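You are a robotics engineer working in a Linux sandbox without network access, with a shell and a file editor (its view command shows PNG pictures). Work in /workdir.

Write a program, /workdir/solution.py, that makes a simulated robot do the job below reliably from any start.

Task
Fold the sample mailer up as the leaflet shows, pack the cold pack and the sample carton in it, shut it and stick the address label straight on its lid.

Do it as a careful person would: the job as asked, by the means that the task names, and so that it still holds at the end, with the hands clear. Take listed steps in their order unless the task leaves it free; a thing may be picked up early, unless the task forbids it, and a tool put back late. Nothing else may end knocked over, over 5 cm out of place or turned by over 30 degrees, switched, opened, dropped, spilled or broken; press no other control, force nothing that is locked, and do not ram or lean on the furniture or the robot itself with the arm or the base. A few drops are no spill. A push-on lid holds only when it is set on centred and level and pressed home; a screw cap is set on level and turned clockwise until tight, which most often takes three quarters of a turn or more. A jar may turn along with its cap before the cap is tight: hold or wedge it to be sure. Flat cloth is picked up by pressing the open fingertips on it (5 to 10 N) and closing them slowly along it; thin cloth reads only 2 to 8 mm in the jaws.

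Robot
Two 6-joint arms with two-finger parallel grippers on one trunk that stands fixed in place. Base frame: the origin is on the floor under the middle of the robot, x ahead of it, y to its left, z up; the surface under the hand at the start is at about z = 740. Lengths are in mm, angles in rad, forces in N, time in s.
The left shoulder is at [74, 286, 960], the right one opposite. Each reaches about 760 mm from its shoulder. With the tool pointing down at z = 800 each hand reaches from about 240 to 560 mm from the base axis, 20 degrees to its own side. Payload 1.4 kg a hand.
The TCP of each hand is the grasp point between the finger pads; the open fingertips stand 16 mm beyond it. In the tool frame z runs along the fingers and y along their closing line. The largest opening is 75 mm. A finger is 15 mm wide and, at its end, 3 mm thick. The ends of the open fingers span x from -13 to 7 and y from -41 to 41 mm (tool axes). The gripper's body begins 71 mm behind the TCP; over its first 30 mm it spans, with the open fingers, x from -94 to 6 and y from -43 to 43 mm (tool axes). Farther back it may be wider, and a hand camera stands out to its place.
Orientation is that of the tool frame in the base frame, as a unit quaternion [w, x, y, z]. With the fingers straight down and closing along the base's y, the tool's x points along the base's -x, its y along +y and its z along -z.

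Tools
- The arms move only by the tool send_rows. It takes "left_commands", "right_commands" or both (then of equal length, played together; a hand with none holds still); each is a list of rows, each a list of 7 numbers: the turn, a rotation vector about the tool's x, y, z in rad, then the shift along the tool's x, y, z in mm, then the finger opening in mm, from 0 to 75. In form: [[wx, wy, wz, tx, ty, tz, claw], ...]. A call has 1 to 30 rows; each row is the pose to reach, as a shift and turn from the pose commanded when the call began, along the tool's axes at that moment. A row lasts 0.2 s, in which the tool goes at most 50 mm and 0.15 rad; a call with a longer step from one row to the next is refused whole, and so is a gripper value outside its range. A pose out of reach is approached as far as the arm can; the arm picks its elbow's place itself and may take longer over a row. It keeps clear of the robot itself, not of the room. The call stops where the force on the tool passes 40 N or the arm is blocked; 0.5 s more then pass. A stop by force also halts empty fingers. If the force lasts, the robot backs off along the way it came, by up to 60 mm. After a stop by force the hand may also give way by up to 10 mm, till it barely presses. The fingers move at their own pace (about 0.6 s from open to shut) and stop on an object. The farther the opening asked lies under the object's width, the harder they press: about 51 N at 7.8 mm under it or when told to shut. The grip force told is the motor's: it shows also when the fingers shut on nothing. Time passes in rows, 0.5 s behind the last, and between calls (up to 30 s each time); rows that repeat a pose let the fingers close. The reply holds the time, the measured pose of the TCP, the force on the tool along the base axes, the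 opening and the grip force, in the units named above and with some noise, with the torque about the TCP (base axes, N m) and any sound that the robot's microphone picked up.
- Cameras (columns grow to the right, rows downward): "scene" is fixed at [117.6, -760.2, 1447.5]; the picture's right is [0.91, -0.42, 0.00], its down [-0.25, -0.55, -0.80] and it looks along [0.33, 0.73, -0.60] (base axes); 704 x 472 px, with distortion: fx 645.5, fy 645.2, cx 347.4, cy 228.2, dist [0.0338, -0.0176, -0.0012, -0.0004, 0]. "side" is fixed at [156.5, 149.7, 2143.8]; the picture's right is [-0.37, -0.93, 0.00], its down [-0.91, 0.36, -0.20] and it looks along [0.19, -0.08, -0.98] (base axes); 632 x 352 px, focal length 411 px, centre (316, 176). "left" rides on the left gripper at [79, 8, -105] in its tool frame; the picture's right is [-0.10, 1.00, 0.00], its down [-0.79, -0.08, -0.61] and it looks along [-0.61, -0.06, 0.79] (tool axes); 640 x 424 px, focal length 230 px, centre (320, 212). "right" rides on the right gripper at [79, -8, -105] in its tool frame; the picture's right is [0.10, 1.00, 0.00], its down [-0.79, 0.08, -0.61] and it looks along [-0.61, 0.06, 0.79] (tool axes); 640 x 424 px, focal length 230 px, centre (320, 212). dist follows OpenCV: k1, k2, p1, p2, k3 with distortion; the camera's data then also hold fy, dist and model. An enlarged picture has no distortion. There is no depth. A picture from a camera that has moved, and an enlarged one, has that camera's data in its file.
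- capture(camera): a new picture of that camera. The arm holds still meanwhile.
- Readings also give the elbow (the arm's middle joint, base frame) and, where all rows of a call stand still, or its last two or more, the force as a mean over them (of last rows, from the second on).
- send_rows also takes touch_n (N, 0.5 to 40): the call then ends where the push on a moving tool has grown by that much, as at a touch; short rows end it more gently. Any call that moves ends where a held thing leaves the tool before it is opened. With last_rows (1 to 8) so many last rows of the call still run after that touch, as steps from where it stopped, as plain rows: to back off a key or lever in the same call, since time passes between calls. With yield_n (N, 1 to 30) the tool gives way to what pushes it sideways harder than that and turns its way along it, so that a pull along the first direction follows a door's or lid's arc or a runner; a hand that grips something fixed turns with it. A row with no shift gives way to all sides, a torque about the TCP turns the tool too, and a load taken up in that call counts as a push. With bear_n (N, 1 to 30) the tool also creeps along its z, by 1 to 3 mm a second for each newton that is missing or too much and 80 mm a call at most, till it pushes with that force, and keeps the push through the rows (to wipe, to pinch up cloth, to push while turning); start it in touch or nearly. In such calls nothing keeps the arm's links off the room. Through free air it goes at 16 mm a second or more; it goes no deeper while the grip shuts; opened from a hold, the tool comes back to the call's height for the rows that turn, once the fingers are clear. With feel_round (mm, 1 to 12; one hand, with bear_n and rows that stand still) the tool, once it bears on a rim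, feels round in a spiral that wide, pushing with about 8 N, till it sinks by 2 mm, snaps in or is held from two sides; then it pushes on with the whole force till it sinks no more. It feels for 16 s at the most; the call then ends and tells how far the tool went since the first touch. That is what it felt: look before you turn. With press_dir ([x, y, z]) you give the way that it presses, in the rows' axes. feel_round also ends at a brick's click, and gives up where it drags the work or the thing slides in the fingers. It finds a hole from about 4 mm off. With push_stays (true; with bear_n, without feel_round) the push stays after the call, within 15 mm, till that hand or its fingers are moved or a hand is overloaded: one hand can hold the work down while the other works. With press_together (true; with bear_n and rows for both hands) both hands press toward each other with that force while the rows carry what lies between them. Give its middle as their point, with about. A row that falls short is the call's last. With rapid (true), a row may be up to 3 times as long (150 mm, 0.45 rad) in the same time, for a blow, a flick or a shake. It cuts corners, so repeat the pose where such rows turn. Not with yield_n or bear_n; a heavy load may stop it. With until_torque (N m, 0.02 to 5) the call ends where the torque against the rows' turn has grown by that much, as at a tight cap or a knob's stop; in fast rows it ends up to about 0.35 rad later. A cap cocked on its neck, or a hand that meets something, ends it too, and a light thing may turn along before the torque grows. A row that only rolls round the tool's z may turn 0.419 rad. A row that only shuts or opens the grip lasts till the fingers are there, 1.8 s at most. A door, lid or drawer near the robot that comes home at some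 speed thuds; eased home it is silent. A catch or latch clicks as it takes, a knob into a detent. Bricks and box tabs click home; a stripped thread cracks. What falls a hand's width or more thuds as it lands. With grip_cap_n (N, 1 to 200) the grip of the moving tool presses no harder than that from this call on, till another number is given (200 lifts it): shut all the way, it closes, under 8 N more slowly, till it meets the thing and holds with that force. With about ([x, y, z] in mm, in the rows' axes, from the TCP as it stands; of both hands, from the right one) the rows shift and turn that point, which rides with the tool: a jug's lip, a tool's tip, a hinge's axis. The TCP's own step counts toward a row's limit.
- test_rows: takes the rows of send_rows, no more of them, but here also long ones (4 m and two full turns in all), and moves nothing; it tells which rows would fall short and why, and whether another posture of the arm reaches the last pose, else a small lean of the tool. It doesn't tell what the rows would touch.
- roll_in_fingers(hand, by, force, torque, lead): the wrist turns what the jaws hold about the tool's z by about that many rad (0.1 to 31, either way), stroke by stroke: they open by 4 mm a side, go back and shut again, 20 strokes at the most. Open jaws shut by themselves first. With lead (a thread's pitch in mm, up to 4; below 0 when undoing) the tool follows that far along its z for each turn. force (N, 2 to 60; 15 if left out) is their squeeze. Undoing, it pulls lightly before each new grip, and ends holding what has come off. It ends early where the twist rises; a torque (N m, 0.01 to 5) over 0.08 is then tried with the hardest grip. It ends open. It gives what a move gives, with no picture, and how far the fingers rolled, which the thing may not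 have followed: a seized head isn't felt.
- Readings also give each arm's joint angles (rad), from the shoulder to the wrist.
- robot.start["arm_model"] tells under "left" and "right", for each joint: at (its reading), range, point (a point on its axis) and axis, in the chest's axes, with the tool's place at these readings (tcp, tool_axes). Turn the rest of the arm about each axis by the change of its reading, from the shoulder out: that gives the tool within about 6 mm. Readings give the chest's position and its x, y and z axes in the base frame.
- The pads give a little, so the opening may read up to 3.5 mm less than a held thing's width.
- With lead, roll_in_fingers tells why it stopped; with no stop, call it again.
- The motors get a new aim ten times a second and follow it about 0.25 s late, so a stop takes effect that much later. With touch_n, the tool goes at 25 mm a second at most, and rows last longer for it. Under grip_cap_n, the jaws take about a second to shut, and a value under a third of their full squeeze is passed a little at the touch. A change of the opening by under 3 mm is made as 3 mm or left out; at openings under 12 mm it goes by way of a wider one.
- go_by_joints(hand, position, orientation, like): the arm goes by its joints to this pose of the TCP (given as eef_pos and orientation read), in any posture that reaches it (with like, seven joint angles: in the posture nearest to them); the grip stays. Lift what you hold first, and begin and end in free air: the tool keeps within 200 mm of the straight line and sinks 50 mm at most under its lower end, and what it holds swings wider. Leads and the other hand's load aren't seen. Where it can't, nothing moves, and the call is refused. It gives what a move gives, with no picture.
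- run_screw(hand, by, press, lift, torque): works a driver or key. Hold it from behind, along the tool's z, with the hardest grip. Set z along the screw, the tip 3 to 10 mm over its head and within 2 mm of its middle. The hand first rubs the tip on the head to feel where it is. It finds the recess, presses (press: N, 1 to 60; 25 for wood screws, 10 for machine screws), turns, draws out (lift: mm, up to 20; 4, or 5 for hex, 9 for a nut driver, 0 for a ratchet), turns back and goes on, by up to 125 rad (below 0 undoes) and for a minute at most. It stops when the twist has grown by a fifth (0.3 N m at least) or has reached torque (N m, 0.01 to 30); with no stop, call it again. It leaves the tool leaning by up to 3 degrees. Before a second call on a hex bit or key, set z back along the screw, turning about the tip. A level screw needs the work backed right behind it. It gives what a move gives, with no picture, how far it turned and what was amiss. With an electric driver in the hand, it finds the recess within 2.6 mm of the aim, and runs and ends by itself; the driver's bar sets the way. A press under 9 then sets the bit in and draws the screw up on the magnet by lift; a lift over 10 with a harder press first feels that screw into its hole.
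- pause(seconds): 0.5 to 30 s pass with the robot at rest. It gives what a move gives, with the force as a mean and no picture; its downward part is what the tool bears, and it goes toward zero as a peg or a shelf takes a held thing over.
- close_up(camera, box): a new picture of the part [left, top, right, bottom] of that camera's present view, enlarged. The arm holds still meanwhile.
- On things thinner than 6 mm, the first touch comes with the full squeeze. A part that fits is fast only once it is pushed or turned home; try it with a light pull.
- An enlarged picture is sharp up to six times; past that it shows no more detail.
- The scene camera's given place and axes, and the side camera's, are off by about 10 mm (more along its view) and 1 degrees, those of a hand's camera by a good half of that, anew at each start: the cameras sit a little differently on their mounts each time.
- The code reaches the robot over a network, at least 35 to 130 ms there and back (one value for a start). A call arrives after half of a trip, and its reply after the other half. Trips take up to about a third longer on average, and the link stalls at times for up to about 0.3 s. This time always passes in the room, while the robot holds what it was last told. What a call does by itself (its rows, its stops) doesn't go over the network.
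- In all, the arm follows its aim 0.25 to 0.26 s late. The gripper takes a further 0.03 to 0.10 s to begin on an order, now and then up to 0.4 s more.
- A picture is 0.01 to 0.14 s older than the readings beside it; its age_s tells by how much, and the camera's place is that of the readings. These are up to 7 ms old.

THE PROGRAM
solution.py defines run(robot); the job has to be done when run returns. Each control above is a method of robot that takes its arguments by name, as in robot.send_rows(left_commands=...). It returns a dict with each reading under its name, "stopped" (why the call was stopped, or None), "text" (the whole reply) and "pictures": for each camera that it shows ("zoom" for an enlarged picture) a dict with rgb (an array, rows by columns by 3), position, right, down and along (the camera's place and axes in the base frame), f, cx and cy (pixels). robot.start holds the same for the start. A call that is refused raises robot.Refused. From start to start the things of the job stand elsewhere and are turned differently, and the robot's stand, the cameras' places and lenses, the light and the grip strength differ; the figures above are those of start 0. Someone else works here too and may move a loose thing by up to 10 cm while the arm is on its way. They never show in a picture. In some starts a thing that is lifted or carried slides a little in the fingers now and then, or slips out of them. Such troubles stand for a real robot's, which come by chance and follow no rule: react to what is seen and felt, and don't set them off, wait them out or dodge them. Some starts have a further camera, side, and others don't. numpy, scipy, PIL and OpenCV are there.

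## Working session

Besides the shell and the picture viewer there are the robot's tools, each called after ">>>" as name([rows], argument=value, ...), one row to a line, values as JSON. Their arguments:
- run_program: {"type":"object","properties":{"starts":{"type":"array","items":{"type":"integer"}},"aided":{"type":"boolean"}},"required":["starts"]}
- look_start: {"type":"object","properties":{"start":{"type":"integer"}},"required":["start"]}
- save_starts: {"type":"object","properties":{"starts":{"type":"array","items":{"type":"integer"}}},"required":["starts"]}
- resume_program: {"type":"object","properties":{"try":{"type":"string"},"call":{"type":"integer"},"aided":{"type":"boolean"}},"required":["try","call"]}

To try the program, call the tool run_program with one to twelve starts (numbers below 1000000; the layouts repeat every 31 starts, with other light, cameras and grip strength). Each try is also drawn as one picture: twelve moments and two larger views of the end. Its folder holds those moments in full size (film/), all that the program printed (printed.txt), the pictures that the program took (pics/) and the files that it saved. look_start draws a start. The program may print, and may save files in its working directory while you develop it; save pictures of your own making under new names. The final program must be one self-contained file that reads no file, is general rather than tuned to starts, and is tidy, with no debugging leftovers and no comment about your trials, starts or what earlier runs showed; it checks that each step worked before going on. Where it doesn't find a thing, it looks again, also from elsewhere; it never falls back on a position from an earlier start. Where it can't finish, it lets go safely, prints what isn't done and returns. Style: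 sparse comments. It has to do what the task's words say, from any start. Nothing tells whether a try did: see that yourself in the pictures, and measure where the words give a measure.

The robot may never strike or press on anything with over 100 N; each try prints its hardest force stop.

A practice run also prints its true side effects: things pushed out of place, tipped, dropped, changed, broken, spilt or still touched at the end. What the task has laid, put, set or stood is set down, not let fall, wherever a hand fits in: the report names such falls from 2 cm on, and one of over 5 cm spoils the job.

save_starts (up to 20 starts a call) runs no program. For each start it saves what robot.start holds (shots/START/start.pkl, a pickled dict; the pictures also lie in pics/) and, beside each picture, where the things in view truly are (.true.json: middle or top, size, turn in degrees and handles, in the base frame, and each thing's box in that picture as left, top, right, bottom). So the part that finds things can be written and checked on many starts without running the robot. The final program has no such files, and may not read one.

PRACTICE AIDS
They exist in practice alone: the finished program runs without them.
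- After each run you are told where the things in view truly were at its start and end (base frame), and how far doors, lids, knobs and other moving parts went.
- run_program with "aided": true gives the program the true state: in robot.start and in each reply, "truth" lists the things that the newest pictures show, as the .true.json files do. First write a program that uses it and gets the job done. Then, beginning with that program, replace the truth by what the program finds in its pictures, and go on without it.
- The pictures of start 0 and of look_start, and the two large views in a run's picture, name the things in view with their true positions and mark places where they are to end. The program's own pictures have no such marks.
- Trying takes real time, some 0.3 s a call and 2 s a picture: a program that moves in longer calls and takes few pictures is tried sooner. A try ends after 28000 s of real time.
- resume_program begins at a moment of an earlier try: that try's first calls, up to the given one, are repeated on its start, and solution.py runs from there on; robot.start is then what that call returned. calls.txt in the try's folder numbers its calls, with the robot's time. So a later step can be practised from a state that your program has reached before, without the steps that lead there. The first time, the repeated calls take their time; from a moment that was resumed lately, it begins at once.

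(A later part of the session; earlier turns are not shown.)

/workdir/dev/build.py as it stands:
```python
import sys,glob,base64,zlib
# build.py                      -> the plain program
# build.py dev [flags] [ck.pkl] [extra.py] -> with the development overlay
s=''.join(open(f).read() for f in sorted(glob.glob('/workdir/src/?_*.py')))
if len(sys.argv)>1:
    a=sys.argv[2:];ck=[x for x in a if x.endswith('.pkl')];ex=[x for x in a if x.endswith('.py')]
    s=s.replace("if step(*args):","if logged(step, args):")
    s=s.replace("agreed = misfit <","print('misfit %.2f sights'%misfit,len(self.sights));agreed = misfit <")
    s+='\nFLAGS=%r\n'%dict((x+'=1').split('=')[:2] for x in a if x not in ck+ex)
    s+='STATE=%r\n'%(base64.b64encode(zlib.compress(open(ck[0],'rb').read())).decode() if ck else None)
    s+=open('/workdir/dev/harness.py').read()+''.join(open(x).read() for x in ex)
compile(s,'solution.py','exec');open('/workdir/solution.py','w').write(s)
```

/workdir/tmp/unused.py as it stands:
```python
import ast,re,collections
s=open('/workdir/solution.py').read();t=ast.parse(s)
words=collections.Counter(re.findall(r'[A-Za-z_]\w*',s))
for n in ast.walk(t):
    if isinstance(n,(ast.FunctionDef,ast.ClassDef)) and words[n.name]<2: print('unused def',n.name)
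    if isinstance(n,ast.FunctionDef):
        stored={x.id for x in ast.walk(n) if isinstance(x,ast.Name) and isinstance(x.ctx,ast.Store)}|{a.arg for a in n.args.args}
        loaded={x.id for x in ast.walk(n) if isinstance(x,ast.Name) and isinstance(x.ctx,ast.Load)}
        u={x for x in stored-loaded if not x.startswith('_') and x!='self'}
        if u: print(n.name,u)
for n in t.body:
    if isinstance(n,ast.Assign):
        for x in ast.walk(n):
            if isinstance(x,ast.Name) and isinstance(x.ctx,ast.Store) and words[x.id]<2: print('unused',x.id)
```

View /workdir/tmp/m1.png

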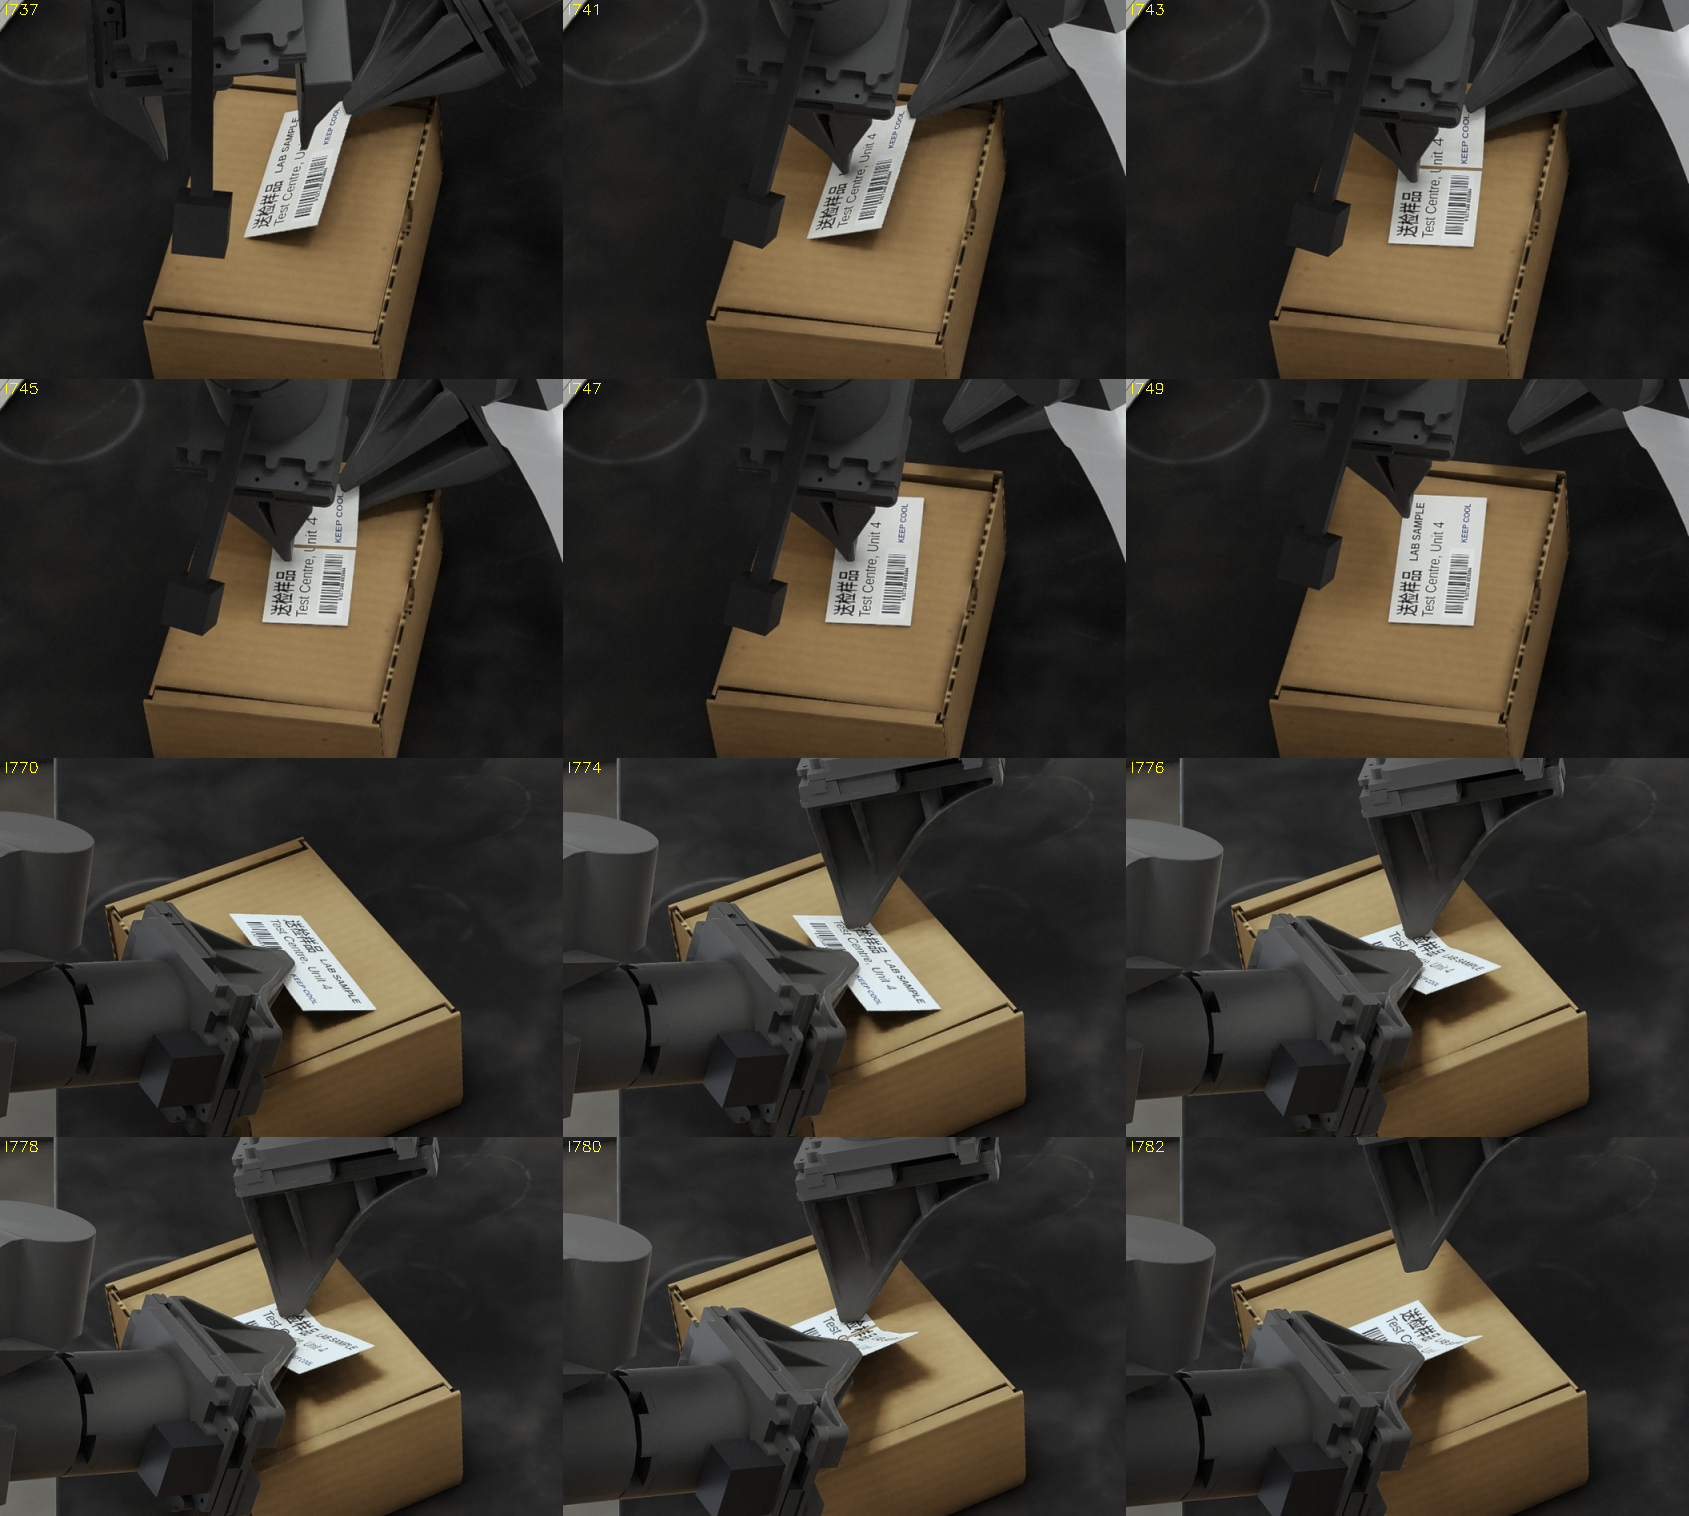

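```bash
cd /workdir; python dev/build.py; python tmp/unused.py; awk 'length>130' solution.py | wc -l; wc -l solution.py; rm -rf tmp/src_112; cp -r src tmp/src_112
```

```text
0
2841 solution.py
```

>>> run_program(starts=[103,107,108,109,111,112,114,116,117,118,120,121])

```text
start 103: the program ran to its end; ended at 1364 s after 714 calls; force stops 0; side effects: none; picture: runs/112_start103/film.png
truly, at the start (base frame, mm): sample mailer middle [465.0, 17.0, 741.0], turned 121.0 degrees; cold pack middle [508.0, 386.0, 749.0], turned -133.0 degrees; sample mailer inside top [461.0, 14.0, 743.0], turned 121.0 degrees; sample carton middle [340.0, 332.0, 749.0], turned -120.0 degrees; address label middle [486.0, -392.0, 816.0], turned -127.0 degrees; sample mailer lid middle [311.0, -77.0, 741.0], turned to -0.0 degrees (shut 90.0, open 0.0); sample mailer tuck flap middle [238.0, -121.0, 741.0], turned to -0.0 degrees (shut 90.0, open 0.0); sample mailer left lid wing middle [363.0, -163.0, 741.0], turned to 0.0 degrees (shut 90.0, open 0.0); sample mailer back wall middle [387.0, -31.0, 741.0], turned to -0.0 degrees (shut 90.0, open 0.0); sample mailer right lid wing middle [258.0, 9.0, 741.0], turned to 0.0 degrees (shut 90.0, open 0.0); sample mailer left back ear middle [446.0, -125.0, 741.0], turned to 0.0 degrees (shut 90.0, open 0.0); sample mailer right back ear middle [331.0, 65.0, 741.0], turned to 0.0 degrees (shut 90.0, open 0.0); sample mailer right inner wall middle [366.0, 178.0, 741.0], turned to 0.0 degrees (shut 90.0, open 0.0); sample mailer right wall top middle [384.0, 149.0, 741.0], turned to 0.0 degrees (shut 90.0, open 0.0); sample mailer right outer wall middle [402.0, 119.0, 741.0], turned to -0.0 degrees (shut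 90.0, open 0.0); sample mailer left outer wall middle [527.0, -86.0, 741.0], turned to -0.0 degrees (shut 90.0, open 0.0)
truly, at the end (base frame, mm): sample mailer middle [383.0, 73.0, 741.0], turned -80.0 degrees; cold pack middle [393.0, 37.0, 752.0], turned -170.0 degrees; sample mailer inside top [387.0, 74.0, 743.0], turned -80.0 degrees; sample carton middle [385.0, 104.0, 752.0], turned -170.0 degrees; address label middle [388.0, 56.0, 804.0], turned -80.0 degrees; label feeder middle [535.0, -429.0, 777.0], turned -127.0 degrees; sample mailer left wall top middle [368.0, 157.0, 805.0], turned to 89.7 degrees (shut 90.0, open 0.0); sample mailer left front ear middle [335.0, 151.0, 772.0], turned to 89.5 degrees (shut 90.0, open 0.0); sample mailer left outer wall middle [367.0, 161.0, 773.0], turned to 89.6 degrees (shut 90.0, open 0.0); sample mailer left inner wall middle [368.0, 154.0, 774.0], turned to 89.7 degrees (shut 90.0, open 0.0); sample mailer left back ear middle [399.0, 163.0, 771.0], turned to 89.5 degrees (shut 90.0, open 0.0); sample mailer left lid wing middle [371.0, 144.0, 779.0], turned to 103.1 degrees (shut 90.0, open 0.0)
truly, parts that move: sample mailer lid turns from 90 (shut) to 0 (open) degrees: -0 at the start, -1.4 to 91.3 on the way, 91.2 at the end; sample mailer tuck flap turns from 90 (shut) to 0 (open) degrees: -0 at the start, -0 to 135.7 on the way, 88.3 at the end; sample mailer left lid wing turns from 90 (shut) to 0 (open) degrees: 0 at the start, 0 to 172 on the way, 103.1 at the end; sample mailer back wall turns from 90 (shut) to 0 (open) degrees: -0 at the start, -2.3 to 150.7 on the way, 91.1 at the end; sample mailer right lid wing turns from 90 (shut) to 0 (open) degrees: 0 at the start, -2.2 to 149.1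 on the way, 89.1 at the end; sample mailer left back ear turns from 90 (shut) to 0 (open) degrees: 0 at the start, -37 to 172 on the way, 89.5 at the end; sample mailer right back ear turns from 90 (shut) to 0 (open) degrees: 0 at the start, -39.2 to 172 on the way, 89.5 at the end; sample mailer right inner wall turns from 90 (shut) to 0 (open) degrees: 0 at the start, 0 to 109.1 on the way, 90.1 at the end

start 107: the program ran to its end; ended at 1330 s after 700 calls; force stops 0; side effects: none; picture: runs/112_start107/film.png
truly, at the start (base frame, mm): sample mailer middle [431.0, -21.0, 741.0], turned -107.0 degrees; cold pack middle [435.0, 339.0, 749.0], turned -26.0 degrees; sample mailer inside top [435.0, -22.0, 743.0], turned -107.0 degrees; sample carton middle [310.0, 442.0, 749.0], turned 87.0 degrees; address label middle [482.0, -318.0, 816.0], turned -96.0 degrees; sample mailer left front ear middle [379.0, 112.0, 741.0], turned to -0.0 degrees (shut 90.0, open 0.0); sample mailer front wall middle [345.0, 6.0, 741.0], turned to 0.0 degrees (shut 90.0, open 0.0); sample mailer left outer wall middle [467.0, 93.0, 741.0], turned to -0.0 degrees (shut 90.0, open 0.0); sample mailer left wall top middle [478.0, 127.0, 741.0], turned to 0.0 degrees (shut 90.0, open 0.0); sample mailer left inner wall middle [488.0, 159.0, 741.0], turned to 0.0 degrees (shut 90.0, open 0.0); sample mailer right inner wall middle [374.0, -201.0, 741.0], turned to 0.0 degrees (shut 90.0, open 0.0); label feeder middle [543.0, -325.0, 777.0], turned -96.0 degrees; sample mailer right front ear middle [313.0, -100.0, 741.0], turned to -0.0 degrees (shut 90.0, open 0.0); sample mailer right wall top middle [384.0, -169.0, 741.0], turned to 0.0 degrees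 (shut 90.0, open 0.0); sample mailer left back ear middle [550.0, 58.0, 741.0], turned to 0.0 degrees (shut 90.0, open 0.0); sample mailer right outer wall middle [395.0, -135.0, 741.0], turned to -0.0 degrees (shut 90.0, open 0.0)
truly, at the end (base frame, mm): sample mailer middle [387.0, 81.0, 741.0], turned -80.0 degrees; cold pack middle [399.0, 45.0, 752.0], turned 10.0 degrees; sample mailer inside top [391.0, 82.0, 743.0], turned -80.0 degrees; sample carton middle [388.0, 111.0, 752.0], turned 10.0 degrees; address label middle [394.0, 65.0, 804.0], turned -80.0 degrees; sample mailer left wall top middle [372.0, 165.0, 805.0], turned to 89.6 degrees (shut 90.0, open 0.0); sample mailer left front ear middle [339.0, 159.0, 772.0], turned to 89.5 degrees (shut 90.0, open 0.0); sample mailer left outer wall middle [371.0, 168.0, 773.0], turned to 89.6 degrees (shut 90.0, open 0.0); sample mailer left inner wall middle [372.0, 161.0, 774.0], turned to 89.7 degrees (shut 90.0, open 0.0); sample mailer left lid wing middle [375.0, 152.0, 779.0], turned to 103.1 degrees (shut 90.0, open 0.0); sample mailer left back ear middle [404.0, 171.0, 771.0], turned to 89.5 degrees (shut 90.0, open 0.0); label feeder middle [543.0, -325.0, 777.0], turned -96.0 degrees; sample mailer lid middle [387.0, 81.0, 802.0], turned to 91.3 degrees (shut 90.0, open 0.0); sample mailer front wall middle [328.0, 71.0, 773.0], turned to 89.4 degrees (shut 90.0, open 0.0)
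truly, parts that move: sample mailer left front ear turns from 90 (shut) to 0 (open) degrees: -0 at the start, -0 to 172 on the way, 89.5 at the end; sample mailer front wall turns from 90 (shut) to 0 (open) degrees: 0 at the start, 0 to 91.2 on the way, 89.4 at the end; sample mailer left outer wall turns from 90 (shut) to 0 (open) degrees: -0 at the start, -7.9 to 90.6 on the way, 89.6 at the end; sample mailer left wall top turns from 90 (shut) to 0 (open) degrees: 0 at the start, 0 to 98.5 on the way, 89.6 at the end; sample mailer left inner wall turns from 90 (shut) to 0 (open) degrees: 0 at the start, 0 to 108.7 on the way, 89.7 at the end; sample mailer right inner wall turns from 90 (shut) to 0 (open) degrees: 0 at the start, 0 to 109 on the way, 90 at the end; sample mailer right front ear turns from 90 (shut) to 0 (open) degrees: -0 at the start, -0 to 172 on the way, 89.5 at the end; sample mailer right wall top turns from 90 (shut) to 0 (open) degrees: 0 at the start, -0.3 to 99.4 on the way, 89.4 at the end

start 108: the program ran to its end; ended at 1430 s after 783 calls; force stops 0; side effects: none; picture: runs/112_start108/film.png
truly, at the start (base frame, mm): sample mailer middle [431.0, 145.0, 741.0], turned 57.0 degrees; cold pack middle [545.0, 401.0, 749.0], turned -125.0 degrees; sample mailer inside top [427.0, 147.0, 743.0], turned 57.0 degrees; sample carton middle [315.0, 576.0, 749.0], turned 92.0 degrees; address label middle [417.0, -281.0, 816.0], turned -84.0 degrees; sample mailer left inner wall middle [329.0, -14.0, 741.0], turned to 0.0 degrees (shut 90.0, open 0.0); sample mailer left wall top middle [347.0, 15.0, 741.0], turned to 0.0 degrees (shut 90.0, open 0.0); sample mailer left back ear middle [296.0, 99.0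, 741.0], turned to 0.0 degrees (shut 90.0, open 0.0); sample mailer left outer wall middle [366.0, 44.0, 741.0], turned to -0.0 degrees (shut 90.0, open 0.0); sample mailer left lid wing middle [225.0, 158.0, 741.0], turned to 0.0 degrees (shut 90.0, open 0.0); sample mailer left front ear middle [446.0, 3.0, 741.0], turned to -0.0 degrees (shut 90.0, open 0.0); sample mailer right lid wing middle [333.0, 327.0, 741.0], turned to 0.0 degrees (shut 90.0, open 0.0); sample mailer back wall middle [355.0, 194.0, 741.0], turned to -0.0 degrees (shut 90.0, open 0.0); sample mailer lid middle [280.0, 242.0, 741.0], turned to -0.0 degrees (shut 90.0, open 0.0); sample mailer right back ear middle [416.0, 287.0, 741.0], turned to 0.0 degrees (shut 90.0, open 0.0); sample mailer tuck flap middle [208.0, 288.0, 741.0], turned to -0.0 degrees (shut 90.0, open 0.0)
truly, at the end (base frame, mm): sample mailer middle [395.0, 122.0, 741.0], turned -75.0 degrees; cold pack middle [409.0, 86.0, 752.0], turned -166.0 degrees; sample mailer inside top [399.0, 123.0, 743.0], turned -75.0 degrees; sample carton middle [394.0, 152.0, 752.0], turned 14.0 degrees; address label middle [397.0, 110.0, 804.0], turned -76.0 degrees; sample mailer left wall top middle [374.0, 204.0, 805.0], turned to 89.1 degrees (shut 90.0, open 0.0); sample mailer left outer wall middle [373.0, 207.0, 773.0], turned to 89.6 degrees (shut 90.0, open 0.0); sample mailer left inner wall middle [375.0, 200.0, 774.0], turned to 90.2 degrees (shut 90.0, open 0.0); sample mailer left lid wing middle [378.0, 191.0, 779.0], turned to 103.1 degrees (shut 90.0, open 0.0); label feeder middle [475.0, -272.0, 777.0], turned -86.0 degrees; sample mailer lid middle [396.0, 122.0, 802.0], turned to 91.5 degrees (shut 90.0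, open 0.0); sample mailer front wall middle [338.0, 106.0, 773.0], turned to 89.4 degrees (shut 90.0, open 0.0); sample mailer tuck flap middle [341.0, 107.0, 772.0], turned to 88.1 degrees (shut 90.0, open 0.0); sample mailer back wall middle [452.0, 136.0, 773.0], turned to 90.8 degrees (shut 90.0, open 0.0)
truly, parts that move: sample mailer left inner wall turns from 90 (shut) to 0 (open) degrees: 0 at the start, 0 to 110.1 on the way, 90.2 at the end; sample mailer left wall top turns from 90 (shut) to 0 (open) degrees: 0 at the start, 0 to 96.6 on the way, 89.1 at the end; sample mailer left back ear turns from 90 (shut) to 0 (open) degrees: 0 at the start, -31.2 to 172 on the way, 89.5 at the end; sample mailer left outer wall turns from 90 (shut) to 0 (open) degrees: -0 at the start, -6.4 to 90.6 on the way, 89.6 at the end; sample mailer left lid wing turns from 90 (shut) to 0 (open) degrees: 0 at the start, -1 to 172 on the way, 103.1 at the end; sample mailer left front ear turns from 90 (shut) to 0 (open) degrees: -0 at the start, -0 to 172 on the way, 89.5 at the end; sample mailer right lid wing turns from 90 (shut) to 0 (open) degrees: 0 at the start, 0 to 151.3 on the way, 89.1 at the end; sample mailer back wall turns from 90 (shut) to 0 (open) degrees: -0 at the start, -4.2 to 148.9 on the way, 90.8 at the end

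start 109: the program ran to its end; ended at 1307 s after 691 calls; force stops 0; side effects: none; picture: runs/112_start109/film.png
truly, at the start (base frame, mm): sample mailer middle [441.0, 112.0, 741.0], turned -89.0 degrees; cold pack middle [543.0, 429.0, 749.0], turned 109.0 degrees; sample mailer inside top [445.0, 112.0, 743.0], turned -89.0 degrees; sample carton middle [361.0, 412.0, 749.0], turned 177.0 degrees; address label middle [485.0, -301.0, 816.0], turned -54.0 degrees; sample mailer right front ear middle [355.0, -1.0, 741.0], turned to -0.0 degrees (shut 90.0, open 0.0); sample mailer front wall middle [351.0, 110.0, 741.0], turned to 0.0 degrees (shut 90.0, open 0.0); sample mailer right wall top middle [445.0, -43.0, 741.0], turned to 0.0 degrees (shut 90.0, open 0.0); sample mailer right outer wall middle [444.0, -8.0, 741.0], turned to -0.0 degrees (shut 90.0, open 0.0); sample mailer right inner wall middle [446.0, -77.0, 741.0], turned to 0.0 degrees (shut 90.0, open 0.0); sample mailer right back ear middle [533.0, 3.0, 741.0], turned to 0.0 degrees (shut 90.0, open 0.0); sample mailer left front ear middle [349.0, 221.0, 741.0], turned to -0.0 degrees (shut 90.0, open 0.0); sample mailer back wall middle [532.0, 114.0, 741.0], turned to -0.0 degrees (shut 90.0, open 0.0); sample mailer left outer wall middle [438.0, 232.0, 741.0], turned to -0.0 degrees (shut 90.0, open 0.0); label feeder middle [534.0, -265.0, 777.0], turned -54.0 degrees; sample mailer left wall top middle [437.0, 267.0, 741.0], turned to 0.0 degrees (shut 90.0, open 0.0)
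truly, at the end (base frame, mm): sample mailer middle [392.0, 133.0, 741.0], turned -78.0 degrees; cold pack middle [405.0, 100.0, 752.0], turned -168.0 degrees; sample mailer inside top [396.0, 134.0, 743.0], turned -78.0 degrees; sample carton middle [394.0, 164.0, 752.0], turned -167.0 degrees; address label middle [396.0, 124.0, 804.0], turned -78.0 degrees; sample mailer left wall top middle [374.0, 217.0, 805.0], turned to 88.9 degrees (shut 90.0, open 0.0); sample mailer left front ear middle [342.0, 209.0, 772.0], turned to 89.5 degrees (shut 90.0, open 0.0); sample mailer left outer wall middle [374.0, 220.0, 773.0], turned to 89.6 degrees (shut 90.0, open 0.0); sample mailer left inner wall middle [375.0, 213.0, 774.0], turned to 90.5 degrees (shut 90.0, open 0.0); sample mailer left lid wing middle [378.0, 204.0, 779.0], turned to 103.2 degrees (shut 90.0, open 0.0); sample mailer left back ear middle [406.0, 223.0, 771.0], turned to 89.5 degrees (shut 90.0, open 0.0); sample mailer lid middle [393.0, 133.0, 802.0], turned to 91.5 degrees (shut 90.0, open 0.0); sample mailer front wall middle [334.0, 121.0, 773.0], turned to 89.4 degrees (shut 90.0, open 0.0); sample mailer tuck flap middle [338.0, 121.0, 772.0], turned to 88.1 degrees (shut 90.0, open 0.0); label feeder middle [534.0, -265.0, 777.0], turned -54.0 degrees; sample mailer back wall middle [450.0, 146.0, 773.0], turned to 90.8 degrees (shut 90.0, open 0.0)
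truly, parts that move: sample mailer right front ear turns from 90 (shut) to 0 (open) degrees: -0 at the start, -0 to 172 on the way, 89.6 at the end; sample mailer front wall turns from 90 (shut) to 0 (open) degrees: 0 at the start, 0 to 91.3 on the way, 89.4 at the end; sample mailer right wall top turns from 90 (shut) to 0 (open) degrees: 0 at the start, -0.3 to 99.4 on the way, 89.3 at the end; sample mailer right outer wall turns from 90 (shut) to 0 (open) degrees: -0 at the start, -0 to 90.5 on the way, 89.6 at the end; sample mailer right inner wall turns from 90 (shut) to 0 (open) degrees: 0 at the start, 0 to 111.4 on the way, 90 at the end; sample mailer right back ear turns from 90 (shut) to 0 (open) degrees: 0 at the start, -35.4 to 172 on the way, 89.5 at the end; sample mailer left front ear turns from 90 (shut) to 0 (open) degrees: -0 at the start, -0 to 172 on the way, 89.5 at the end; sample mailer back wall turns from 90 (shut) to 0 (open) degrees: -0 at the start, -4.8 to 149.8 on the way, 90.8 at the end

start 111: the program ran to its end; ended at 1343 s after 699 calls; force stops 0; side effects: none; picture: runs/112_start111/film.png
truly, at the start (base frame, mm): sample mailer middle [376.0, 134.0, 741.0], turned -76.0 degrees; cold pack middle [595.0, 405.0, 749.0], turned 60.0 degrees; sample mailer inside top [380.0, 135.0, 743.0], turned -76.0 degrees; sample carton middle [470.0, 386.0, 749.0], turned 141.0 degrees; address label middle [495.0, -149.0, 816.0], turned -103.0 degrees; sample mailer right front ear middle [316.0, 5.0, 741.0], turned to -0.0 degrees (shut 90.0, open 0.0); sample mailer right outer wall middle [405.0, 17.0, 741.0], turned to -0.0 degrees (shut 90.0, open 0.0); sample mailer right wall top middle [413.0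, -17.0, 741.0], turned to 0.0 degrees (shut 90.0, open 0.0); sample mailer front wall middle [289.0, 112.0, 741.0], turned to 0.0 degrees (shut 90.0, open 0.0); sample mailer right inner wall middle [421.0, -50.0, 741.0], turned to 0.0 degrees (shut 90.0, open 0.0); sample mailer right back ear middle [489.0, 47.0, 741.0], turned to 0.0 degrees (shut 90.0, open 0.0); sample mailer left front ear middle [263.0, 221.0, 741.0], turned to -0.0 degrees (shut 90.0, open 0.0); sample mailer back wall middle [464.0, 155.0, 741.0], turned to -0.0 degrees (shut 90.0, open 0.0); sample mailer left outer wall middle [348.0, 250.0, 741.0], turned to -0.0 degrees (shut 90.0, open 0.0); label feeder middle [555.0, -162.0, 777.0], turned -103.0 degrees; sample mailer left inner wall middle [332.0, 317.0, 741.0], turned to 0.0 degrees (shut 90.0, open 0.0)
truly, at the end (base frame, mm): sample mailer middle [367.0, 71.0, 741.0], turned -97.0 degrees; cold pack middle [366.0, 34.0, 752.0], turned -7.0 degrees; sample mailer inside top [371.0, 70.0, 743.0], turned -97.0 degrees; sample carton middle [378.0, 99.0, 752.0], turned 173.0 degrees; address label middle [369.0, 61.0, 804.0], turned -97.0 degrees; sample mailer left wall top middle [378.0, 156.0, 805.0], turned to 89.8 degrees (shut 90.0, open 0.0); sample mailer left front ear middle [345.0, 159.0, 772.0], turned to 89.5 degrees (shut 90.0, open 0.0); sample mailer left outer wall middle [378.0, 159.0, 773.0], turned to 89.6 degrees (shut 90.0, open 0.0); sample mailer left inner wall middle [377.0, 152.0, 774.0], turned to 89.5 degrees (shut 90.0, open 0.0); sample mailer left lid wing middle [377.0, 142.0, 779.0], turned to 103.1 degrees (shut 90.0, open 0.0); sample mailer left back ear middle [410.0, 152.0, 771.0], turned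 to 89.5 degrees (shut 90.0, open 0.0); sample mailer front wall middle [308.0, 78.0, 773.0], turned to 89.3 degrees (shut 90.0, open 0.0); sample mailer tuck flap middle [311.0, 78.0, 772.0], turned to 88.3 degrees (shut 90.0, open 0.0)
truly, parts that move: sample mailer right front ear turns from 90 (shut) to 0 (open) degrees: -0 at the start, -0 to 172 on the way, 89.5 at the end; sample mailer right outer wall turns from 90 (shut) to 0 (open) degrees: -0 at the start, -0 to 90.5 on the way, 89.6 at the end; sample mailer right wall top turns from 90 (shut) to 0 (open) degrees: 0 at the start, -0.3 to 99.2 on the way, 89.8 at the end; sample mailer front wall turns from 90 (shut) to 0 (open) degrees: 0 at the start, 0 to 91.2 on the way, 89.3 at the end; sample mailer right inner wall turns from 90 (shut) to 0 (open) degrees: 0 at the start, 0 to 108.3 on the way, 89.6 at the end; sample mailer right back ear turns from 90 (shut) to 0 (open) degrees: 0 at the start, -27.8 to 172 on the way, 89.5 at the end; sample mailer left front ear turns from 90 (shut) to 0 (open) degrees: -0 at the start, -0 to 171.8 on the way, 89.5 at the end; sample mailer back wall turns from 90 (shut) to 0 (open) degrees: -0 at the start, -1 to 148.1 on the way, 91 at the end

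start 112: the program ran to its end; ended at 957 s after 494 calls; force stops 0; side effects: none; picture: runs/112_start112/film.png
truly, at the start (base frame, mm): sample mailer middle [343.0, -11.0, 741.0], turned -109.0 degrees; cold pack middle [437.0, 291.0, 749.0], turned -127.0 degrees; sample mailer inside top [347.0, -12.0, 743.0], turned -109.0 degrees; sample carton middle [303.0, 308.0, 749.0], turned 133.0 degrees; address label middle [387.0, -309.0, 816.0], turned -122.0 degrees; sample mailer right outer wall middle [304.0, -124.0, 741.0], turned to -0.0 degrees (shut 90.0, open 0.0); sample mailer right wall top middle [293.0, -157.0, 741.0], turned to 0.0 degrees (shut 90.0, open 0.0); sample mailer right inner wall middle [282.0, -190.0, 741.0], turned to 0.0 degrees (shut 90.0, open 0.0); sample mailer right back ear middle [391.0, -145.0, 741.0], turned to 0.0 degrees (shut 90.0, open 0.0); sample mailer right front ear middle [223.0, -87.0, 741.0], turned to -0.0 degrees (shut 90.0, open 0.0); sample mailer back wall middle [429.0, -40.0, 741.0], turned to -0.0 degrees (shut 90.0, open 0.0); sample mailer front wall middle [257.0, 18.0, 741.0], turned to 0.0 degrees (shut 90.0, open 0.0); sample mailer left front ear middle [294.0, 123.0, 741.0], turned to -0.0 degrees (shut 90.0, open 0.0); sample mailer right lid wing middle [481.0, -164.0, 741.0], turned to 0.0 degrees (shut 90.0, open 0.0); sample mailer left wall top middle [393.0, 136.0, 741.0], turned to 0.0 degrees (shut 90.0, open 0.0); sample mailer left outer wall middle [381.0, 103.0, 741.0], turned to -0.0 degrees (shut 90.0, open 0.0)
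truly, at the end (base frame, mm): sample mailer middle [379.0, 112.0, 741.0], turned -80.0 degrees; cold pack middle [456.0, 397.0, 749.0], turned -113.0 degrees; sample mailer inside top [383.0, 113.0, 743.0], turned -80.0 degrees; sample carton middle [305.0, 459.0, 749.0], turned 164.0 degrees; address label middle [387.0, -309.0, 816.0], turned -122.0 degrees; label feeder middle [439.0, -341.0, 777.0], turned -122.0 degrees; sample mailer left lid wing middle [421.0, 221.0, 863.0], turned to 1.2 degrees (shut 90.0, open 0.0); sample mailer left wall top middle [365.0, 196.0, 805.0], turned to 89.4 degrees (shut 90.0, open 0.0); sample mailer left front ear middle [333.0, 190.0, 772.0], turned to 89.5 degrees (shut 90.0, open 0.0); sample mailer left outer wall middle [364.0, 199.0, 773.0], turned to 89.6 degrees (shut 90.0, open 0.0); sample mailer left inner wall middle [366.0, 192.0, 774.0], turned to 89.9 degrees (shut 90.0, open 0.0); sample mailer left back ear middle [398.0, 201.0, 772.0], turned to 89.5 degrees (shut 90.0, open 0.0); sample mailer tuck flap middle [440.0, 122.0, 947.0], turned to 0.0 degrees (shut 90.0, open 0.0); sample mailer lid middle [439.0, 122.0, 862.0], turned to -0.1 degrees (shut 90.0, open 0.0); sample mailer front wall middle [321.0, 102.0, 773.0], turned to 90.0 degrees (shut 90.0, open 0.0)
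truly, parts that move: sample mailer right outer wall turns from 90 (shut) to 0 (open) degrees: -0 at the start, -0.2 to 90.5 on the way, 89.6 at the end; sample mailer right wall top turns from 90 (shut) to 0 (open) degrees: 0 at the start, -0.3 to 99.3 on the way, 89.8 at the end; sample mailer right inner wall turns from 90 (shut) to 0 (open) degrees: 0 at the start, 0 to 108.8 on the way, 89.5 at the end; sample mailer right back ear turns from 90 (shut) to 0 (open) degrees: 0 at the start, -28.7 to 172 on the way, 89.5 at the end; sample mailer right front ear turns from 90 (shut) to 0 (open) degrees: -0 at the start, -0 to 172 on the way, 89.5 at the end; sample mailer back wall turns from 90 (shut) to 0 (open) degrees: -0 at the start, -4 to 148.3 on the way, 89.4 at the end; sample mailer front wall turns from 90 (shut) to 0 (open) degrees: 0 at the start, 0 to 90.5 on the way, 90 at the end; sample mailer left front ear turns from 90 (shut) to 0 (open) degrees: -0 at the start, -0 to 172 on the way, 89.5 at the end
Stopped: the cold pack could not be packed. Not done: packing; folding the lid's flaps; shutting the lid; sticking the label on.

start 114: the program ran to its end; ended at 1523 s after 813 calls; force stops 0; side effects: none; picture: runs/112_start114/film.png
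truly, at the start (base frame, mm): sample mailer middle [446.0, 135.0, 741.0], turned 27.0 degrees; cold pack middle [619.0, 505.0, 749.0], turned 152.0 degrees; sample mailer inside top [444.0, 139.0, 743.0], turned 27.0 degrees; sample carton middle [576.0, 372.0, 749.0], turned -179.0 degrees; address label middle [447.0, -219.0, 816.0], turned -126.0 degrees; sample mailer left inner wall middle [277.0, 49.0, 741.0], turned to -0.0 degrees (shut 90.0, open 0.0); sample mailer left wall top middle [308.0, 65.0, 741.0], turned to -0.0 degrees (shut 90.0, open 0.0); sample mailer left front ear middle [387.0, 5.0, 741.0], turned to -0.0 degrees (shut 90.0, open 0.0); sample mailer left outer wall middle [339.0, 81.0, 741.0], turned to -0.0 degrees (shut 90.0, open 0.0); sample mailer left back ear middle [306.0, 164.0, 741.0], turned to 0.0 degrees (shut 90.0, open 0.0); sample mailer front wall middle [487.0, 55.0, 741.0], turned to 0.0 degrees (shut 90.0, open 0.0); sample mailer tuck flap middle [325.0, 371.0, 741.0], turned to -0.0 degrees (shut 90.0, open 0.0); sample mailer left lid wing middle [274.0, 250.0, 741.0], turned to 0.0 degrees (shut 90.0, open 0.0); sample mailer back wall middle [404.0, 216.0, 741.0], turned to -0.0 degrees (shut 90.0, open 0.0); label feeder middle [496.0, -255.0, 777.0], turned -126.0 degrees; sample mailer lid middle [364.0, 295.0, 741.0], turned to -0.0 degrees (shut 90.0, open 0.0)
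truly, at the end (base frame, mm): sample mailer middle [408.0, 147.0, 741.0], turned -73.0 degrees; cold pack middle [424.0, 113.0, 752.0], turned -164.0 degrees; sample mailer inside top [412.0, 148.0, 743.0], turned -73.0 degrees; sample carton middle [407.0, 176.0, 752.0], turned -163.0 degrees; address label middle [410.0, 136.0, 804.0], turned -73.0 degrees; sample mailer left wall top middle [383.0, 228.0, 805.0], turned to 88.7 degrees (shut 90.0, open 0.0); sample mailer left front ear middle [352.0, 218.0, 772.0], turned to 89.5 degrees (shut 90.0, open 0.0); sample mailer left outer wall middle [382.0, 231.0, 773.0], turned to 89.6 degrees (shut 90.0, open 0.0); sample mailer left inner wall middle [384.0, 224.0, 774.0], turned to 90.6 degrees (shut 90.0, open 0.0); sample mailer left lid wing middle [388.0, 215.0, 779.0], turned to 103.1 degrees (shut 90.0, open 0.0); sample mailer left back ear middle [414.0, 238.0, 771.0], turned to 89.5 degrees (shut 90.0, open 0.0); label feeder middle [496.0, -255.0, 777.0], turned -126.0 degrees; sample mailer lid middle [409.0, 147.0, 802.0], turned to 91.5 degrees (shut 90.0, open 0.0); sample mailer front wall middle [352.0, 129.0, 773.0], turned to 89.4 degrees (shut 90.0, open 0.0); sample mailer tuck flap middle [355.0, 130.0, 772.0], turned to 88.1 degrees (shut 90.0, open 0.0); sample mailer back wall middle [464.0, 164.0, 773.0], turned to 90.8 degrees (shut 90.0, open 0.0)
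truly, parts that move: sample mailer left inner wall turns from 90 (shut) to 0 (open) degrees: -0 at the start, -0 to 110.6 on the way, 90.6 at the end; sample mailer left wall top turns from 90 (shut) to 0 (open) degrees: -0 at the start, -0 to 98.7 on the way, 88.7 at the end; sample mailer left front ear turns from 90 (shut) to 0 (open) degrees: -0 at the start, -0 to 172 on the way, 89.5 at the end; sample mailer left outer wall turns from 90 (shut) to 0 (open) degrees: -0 at the start, -5.3 to 90.6 on the way, 89.6 at the end; sample mailer left back ear turns from 90 (shut) to 0 (open) degrees: 0 at the start, -29.2 to 172 on the way, 89.5 at the end; sample mailer front wall turns from 90 (shut) to 0 (open) degrees: 0 at the start, 0 to 91.2 on the way, 89.4 at the end; sample mailer tuck flap turns from 90 (shut) to 0 (open) degrees: -0 at the start, -0.1 to 131.2 on the way, 88.1 at the end; sample mailer left lid wing turns from 90 (shut) to 0 (open) degrees: 0 at the start, 0 to 172 on the way, 103.1 at the end

start 116: the program ran to its end; ended at 1369 s after 709 calls; force stops 0; side effects: none; picture: runs/112_start116/film.png
truly, at the start (base frame, mm): sample mailer middle [404.0, 9.0, 741.0], turned -26.0 degrees; cold pack middle [599.0, 387.0, 749.0], turned -90.0 degrees; sample mailer inside top [405.0, 13.0, 743.0], turned -26.0 degrees; sample carton middle [439.0, 398.0, 749.0], turned 0.0 degrees; address label middle [414.0, -316.0, 816.0], turned -91.0 degrees; sample mailer front wall middle [365.0, -72.0, 741.0], turned to 0.0 degrees (shut 90.0, open 0.0); sample mailer left front ear middle [265.0, -23.0, 741.0], turned to -0.0 degrees (shut 90.0, open 0.0); sample mailer right front ear middle [465.0, -120.0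, 741.0], turned to -0.0 degrees (shut 90.0, open 0.0); sample mailer left outer wall middle [295.0, 61.0, 741.0], turned to -0.0 degrees (shut 90.0, open 0.0); sample mailer left wall top middle [264.0, 76.0, 741.0], turned to -0.0 degrees (shut 90.0, open 0.0); sample mailer right outer wall middle [512.0, -43.0, 741.0], turned to -0.0 degrees (shut 90.0, open 0.0); sample mailer left inner wall middle [233.0, 91.0, 741.0], turned to -0.0 degrees (shut 90.0, open 0.0); sample mailer back wall middle [443.0, 91.0, 741.0], turned to -0.0 degrees (shut 90.0, open 0.0); sample mailer right wall top middle [543.0, -58.0, 741.0], turned to 0.0 degrees (shut 90.0, open 0.0); sample mailer left back ear middle [342.0, 138.0, 741.0], turned to 0.0 degrees (shut 90.0, open 0.0); label feeder middle [475.0, -317.0, 777.0], turned -91.0 degrees
truly, at the end (base frame, mm): sample mailer middle [382.0, 117.0, 741.0], turned -78.0 degrees; cold pack middle [390.0, 81.0, 752.0], turned 9.0 degrees; sample mailer inside top [386.0, 118.0, 743.0], turned -78.0 degrees; sample carton middle [381.0, 144.0, 752.0], turned 12.0 degrees; address label middle [384.0, 106.0, 804.0], turned -79.0 degrees; sample mailer left wall top middle [365.0, 200.0, 805.0], turned to 89.5 degrees (shut 90.0, open 0.0); label feeder middle [475.0, -317.0, 777.0], turned -91.0 degrees; sample mailer left front ear middle [332.0, 193.0, 772.0], turned to 89.5 degrees (shut 90.0, open 0.0); sample mailer left outer wall middle [364.0, 203.0, 773.0], turned to 89.6 degrees (shut 90.0, open 0.0); sample mailer left inner wall middle [365.0, 196.0, 774.0], turned to 89.8 degrees (shut 90.0, open 0.0); sample mailer left lid wing middle [368.0, 187.0, 779.0], turned to 103.2 degrees (shut 90.0, open 0.0);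 sample mailer left back ear middle [396.0, 207.0, 771.0], turned to 89.5 degrees (shut 90.0, open 0.0); sample mailer lid middle [383.0, 117.0, 802.0], turned to 91.5 degrees (shut 90.0, open 0.0); sample mailer front wall middle [324.0, 105.0, 773.0], turned to 89.4 degrees (shut 90.0, open 0.0); sample mailer tuck flap middle [327.0, 105.0, 772.0], turned to 88.1 degrees (shut 90.0, open 0.0); sample mailer back wall middle [439.0, 129.0, 773.0], turned to 90.8 degrees (shut 90.0, open 0.0)
truly, parts that move: sample mailer front wall turns from 90 (shut) to 0 (open) degrees: 0 at the start, 0 to 91.2 on the way, 89.4 at the end; sample mailer left front ear turns from 90 (shut) to 0 (open) degrees: -0 at the start, -0 to 172 on the way, 89.5 at the end; sample mailer right front ear turns from 90 (shut) to 0 (open) degrees: -0 at the start, -0 to 172 on the way, 89.5 at the end; sample mailer left outer wall turns from 90 (shut) to 0 (open) degrees: -0 at the start, -9.3 to 90.6 on the way, 89.6 at the end; sample mailer left wall top turns from 90 (shut) to 0 (open) degrees: -0 at the start, -0 to 98.2 on the way, 89.5 at the end; sample mailer right outer wall turns from 90 (shut) to 0 (open) degrees: -0 at the start, -0 to 90.5 on the way, 89.6 at the end; sample mailer left inner wall turns from 90 (shut) to 0 (open) degrees: -0 at the start, -0 to 111.5 on the way, 89.8 at the end; sample mailer back wall turns from 90 (shut) to 0 (open) degrees: -0 at the start, -2.6 to 148.1 on the way, 90.8 at the end

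start 117: the program ran to its end; ended at 274 s after 115 calls; force stops 0; side effects: none; picture: runs/112_start117/film.png
truly, at the start (base frame, mm): sample mailer middle [437.0, 61.0, 741.0], turned -51.0 degrees; cold pack middle [443.0, 501.0, 749.0], turned 93.0 degrees; sample mailer inside top [440.0, 63.0, 743.0], turned -51.0 degrees; sample carton middle [307.0, 430.0, 749.0], turned -7.0 degrees; address label middle [475.0, -290.0, 816.0], turned -114.0 degrees; sample mailer left inner wall middle [319.0, 209.0, 741.0], turned to 0.0 degrees (shut 90.0, open 0.0); sample mailer left wall top middle [341.0, 182.0, 741.0], turned to 0.0 degrees (shut 90.0, open 0.0); sample mailer left outer wall middle [362.0, 155.0, 741.0], turned to -0.0 degrees (shut 90.0, open 0.0); sample mailer left back ear middle [438.0, 203.0, 741.0], turned to 0.0 degrees (shut 90.0, open 0.0); label feeder middle [530.0, -315.0, 777.0], turned -114.0 degrees; sample mailer left front ear middle [298.0, 92.0, 741.0], turned to -0.0 degrees (shut 90.0, open 0.0); sample mailer left lid wing middle [515.0, 252.0, 741.0], turned to 0.0 degrees (shut 90.0, open 0.0); sample mailer back wall middle [508.0, 117.0, 741.0], turned to -0.0 degrees (shut 90.0, open 0.0); sample mailer front wall middle [367.0, 5.0, 741.0], turned to 0.0 degrees (shut 90.0, open 0.0); sample mailer lid middle [577.0, 173.0, 741.0], turned to -0.0 degrees (shut 90.0, open 0.0); sample mailer right front ear middle [437.0, -82.0, 741.0], turned to -0.0 degrees (shut 90.0, open 0.0)
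truly, at the end (base frame, mm): sample mailer middle [437.0, 61.0, 741.0], turned -51.0 degrees; cold pack middle [443.0, 501.0, 749.0], turned 93.0 degrees; sample mailer inside top [440.0, 63.0, 743.0], turned -51.0 degrees; sample carton middle [307.0, 430.0, 749.0], turned -7.0 degrees; address label middle [475.0, -290.0, 816.0], turned -114.0 degrees; sample mailer left inner wall middle [319.0, 209.0, 741.0], turned to 0.0 degrees (shut 90.0, open 0.0); sample mailer left wall top middle [341.0, 182.0, 741.0], turned to 0.0 degrees (shut 90.0, open 0.0); label feeder middle [530.0, -315.0, 777.0], turned -114.0 degrees; sample mailer left back ear middle [438.0, 203.0, 741.0], turned to 0.0 degrees (shut 90.0, open 0.0); sample mailer left outer wall middle [362.0, 155.0, 741.0], turned to -0.0 degrees (shut 90.0, open 0.0); sample mailer left lid wing middle [515.0, 252.0, 741.0], turned to 0.0 degrees (shut 90.0, open 0.0); sample mailer left front ear middle [298.0, 92.0, 741.0], turned to -0.0 degrees (shut 90.0, open 0.0)
truly, parts that move: sample mailer left inner wall turns from 90 (shut) to 0 (open) degrees: 0 at the start, 0 to 0 on the way, 0 at the end; sample mailer left wall top turns from 90 (shut) to 0 (open) degrees: 0 at the start, 0 to 0 on the way, 0 at the end; sample mailer left outer wall turns from 90 (shut) to 0 (open) degrees: -0 at the start, -0 to -0 on the way, -0 at the end; sample mailer left back ear turns from 90 (shut) to 0 (open) degrees: 0 at the start, 0 to 0 on the way, 0 at the end; sample mailer left front ear turns from 90 (shut) to 0 (open) degrees: -0 at the start, -0 to -0 on the way, -0 at the end; sample mailer left lid wing turns from 90 (shut) to 0 (open) degrees: 0 at the start, 0 to 0 on the way, 0 at the end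; sample mailer back wall turns from 90 (shut) to 0 (open) degrees: -0 at the start, -0 to -0 on the way, -0 at the end; sample mailer front wall turns from 90 (shut) to 0 (open) degrees: 0 at the start, 0 to 0 on the way, 0 at the end
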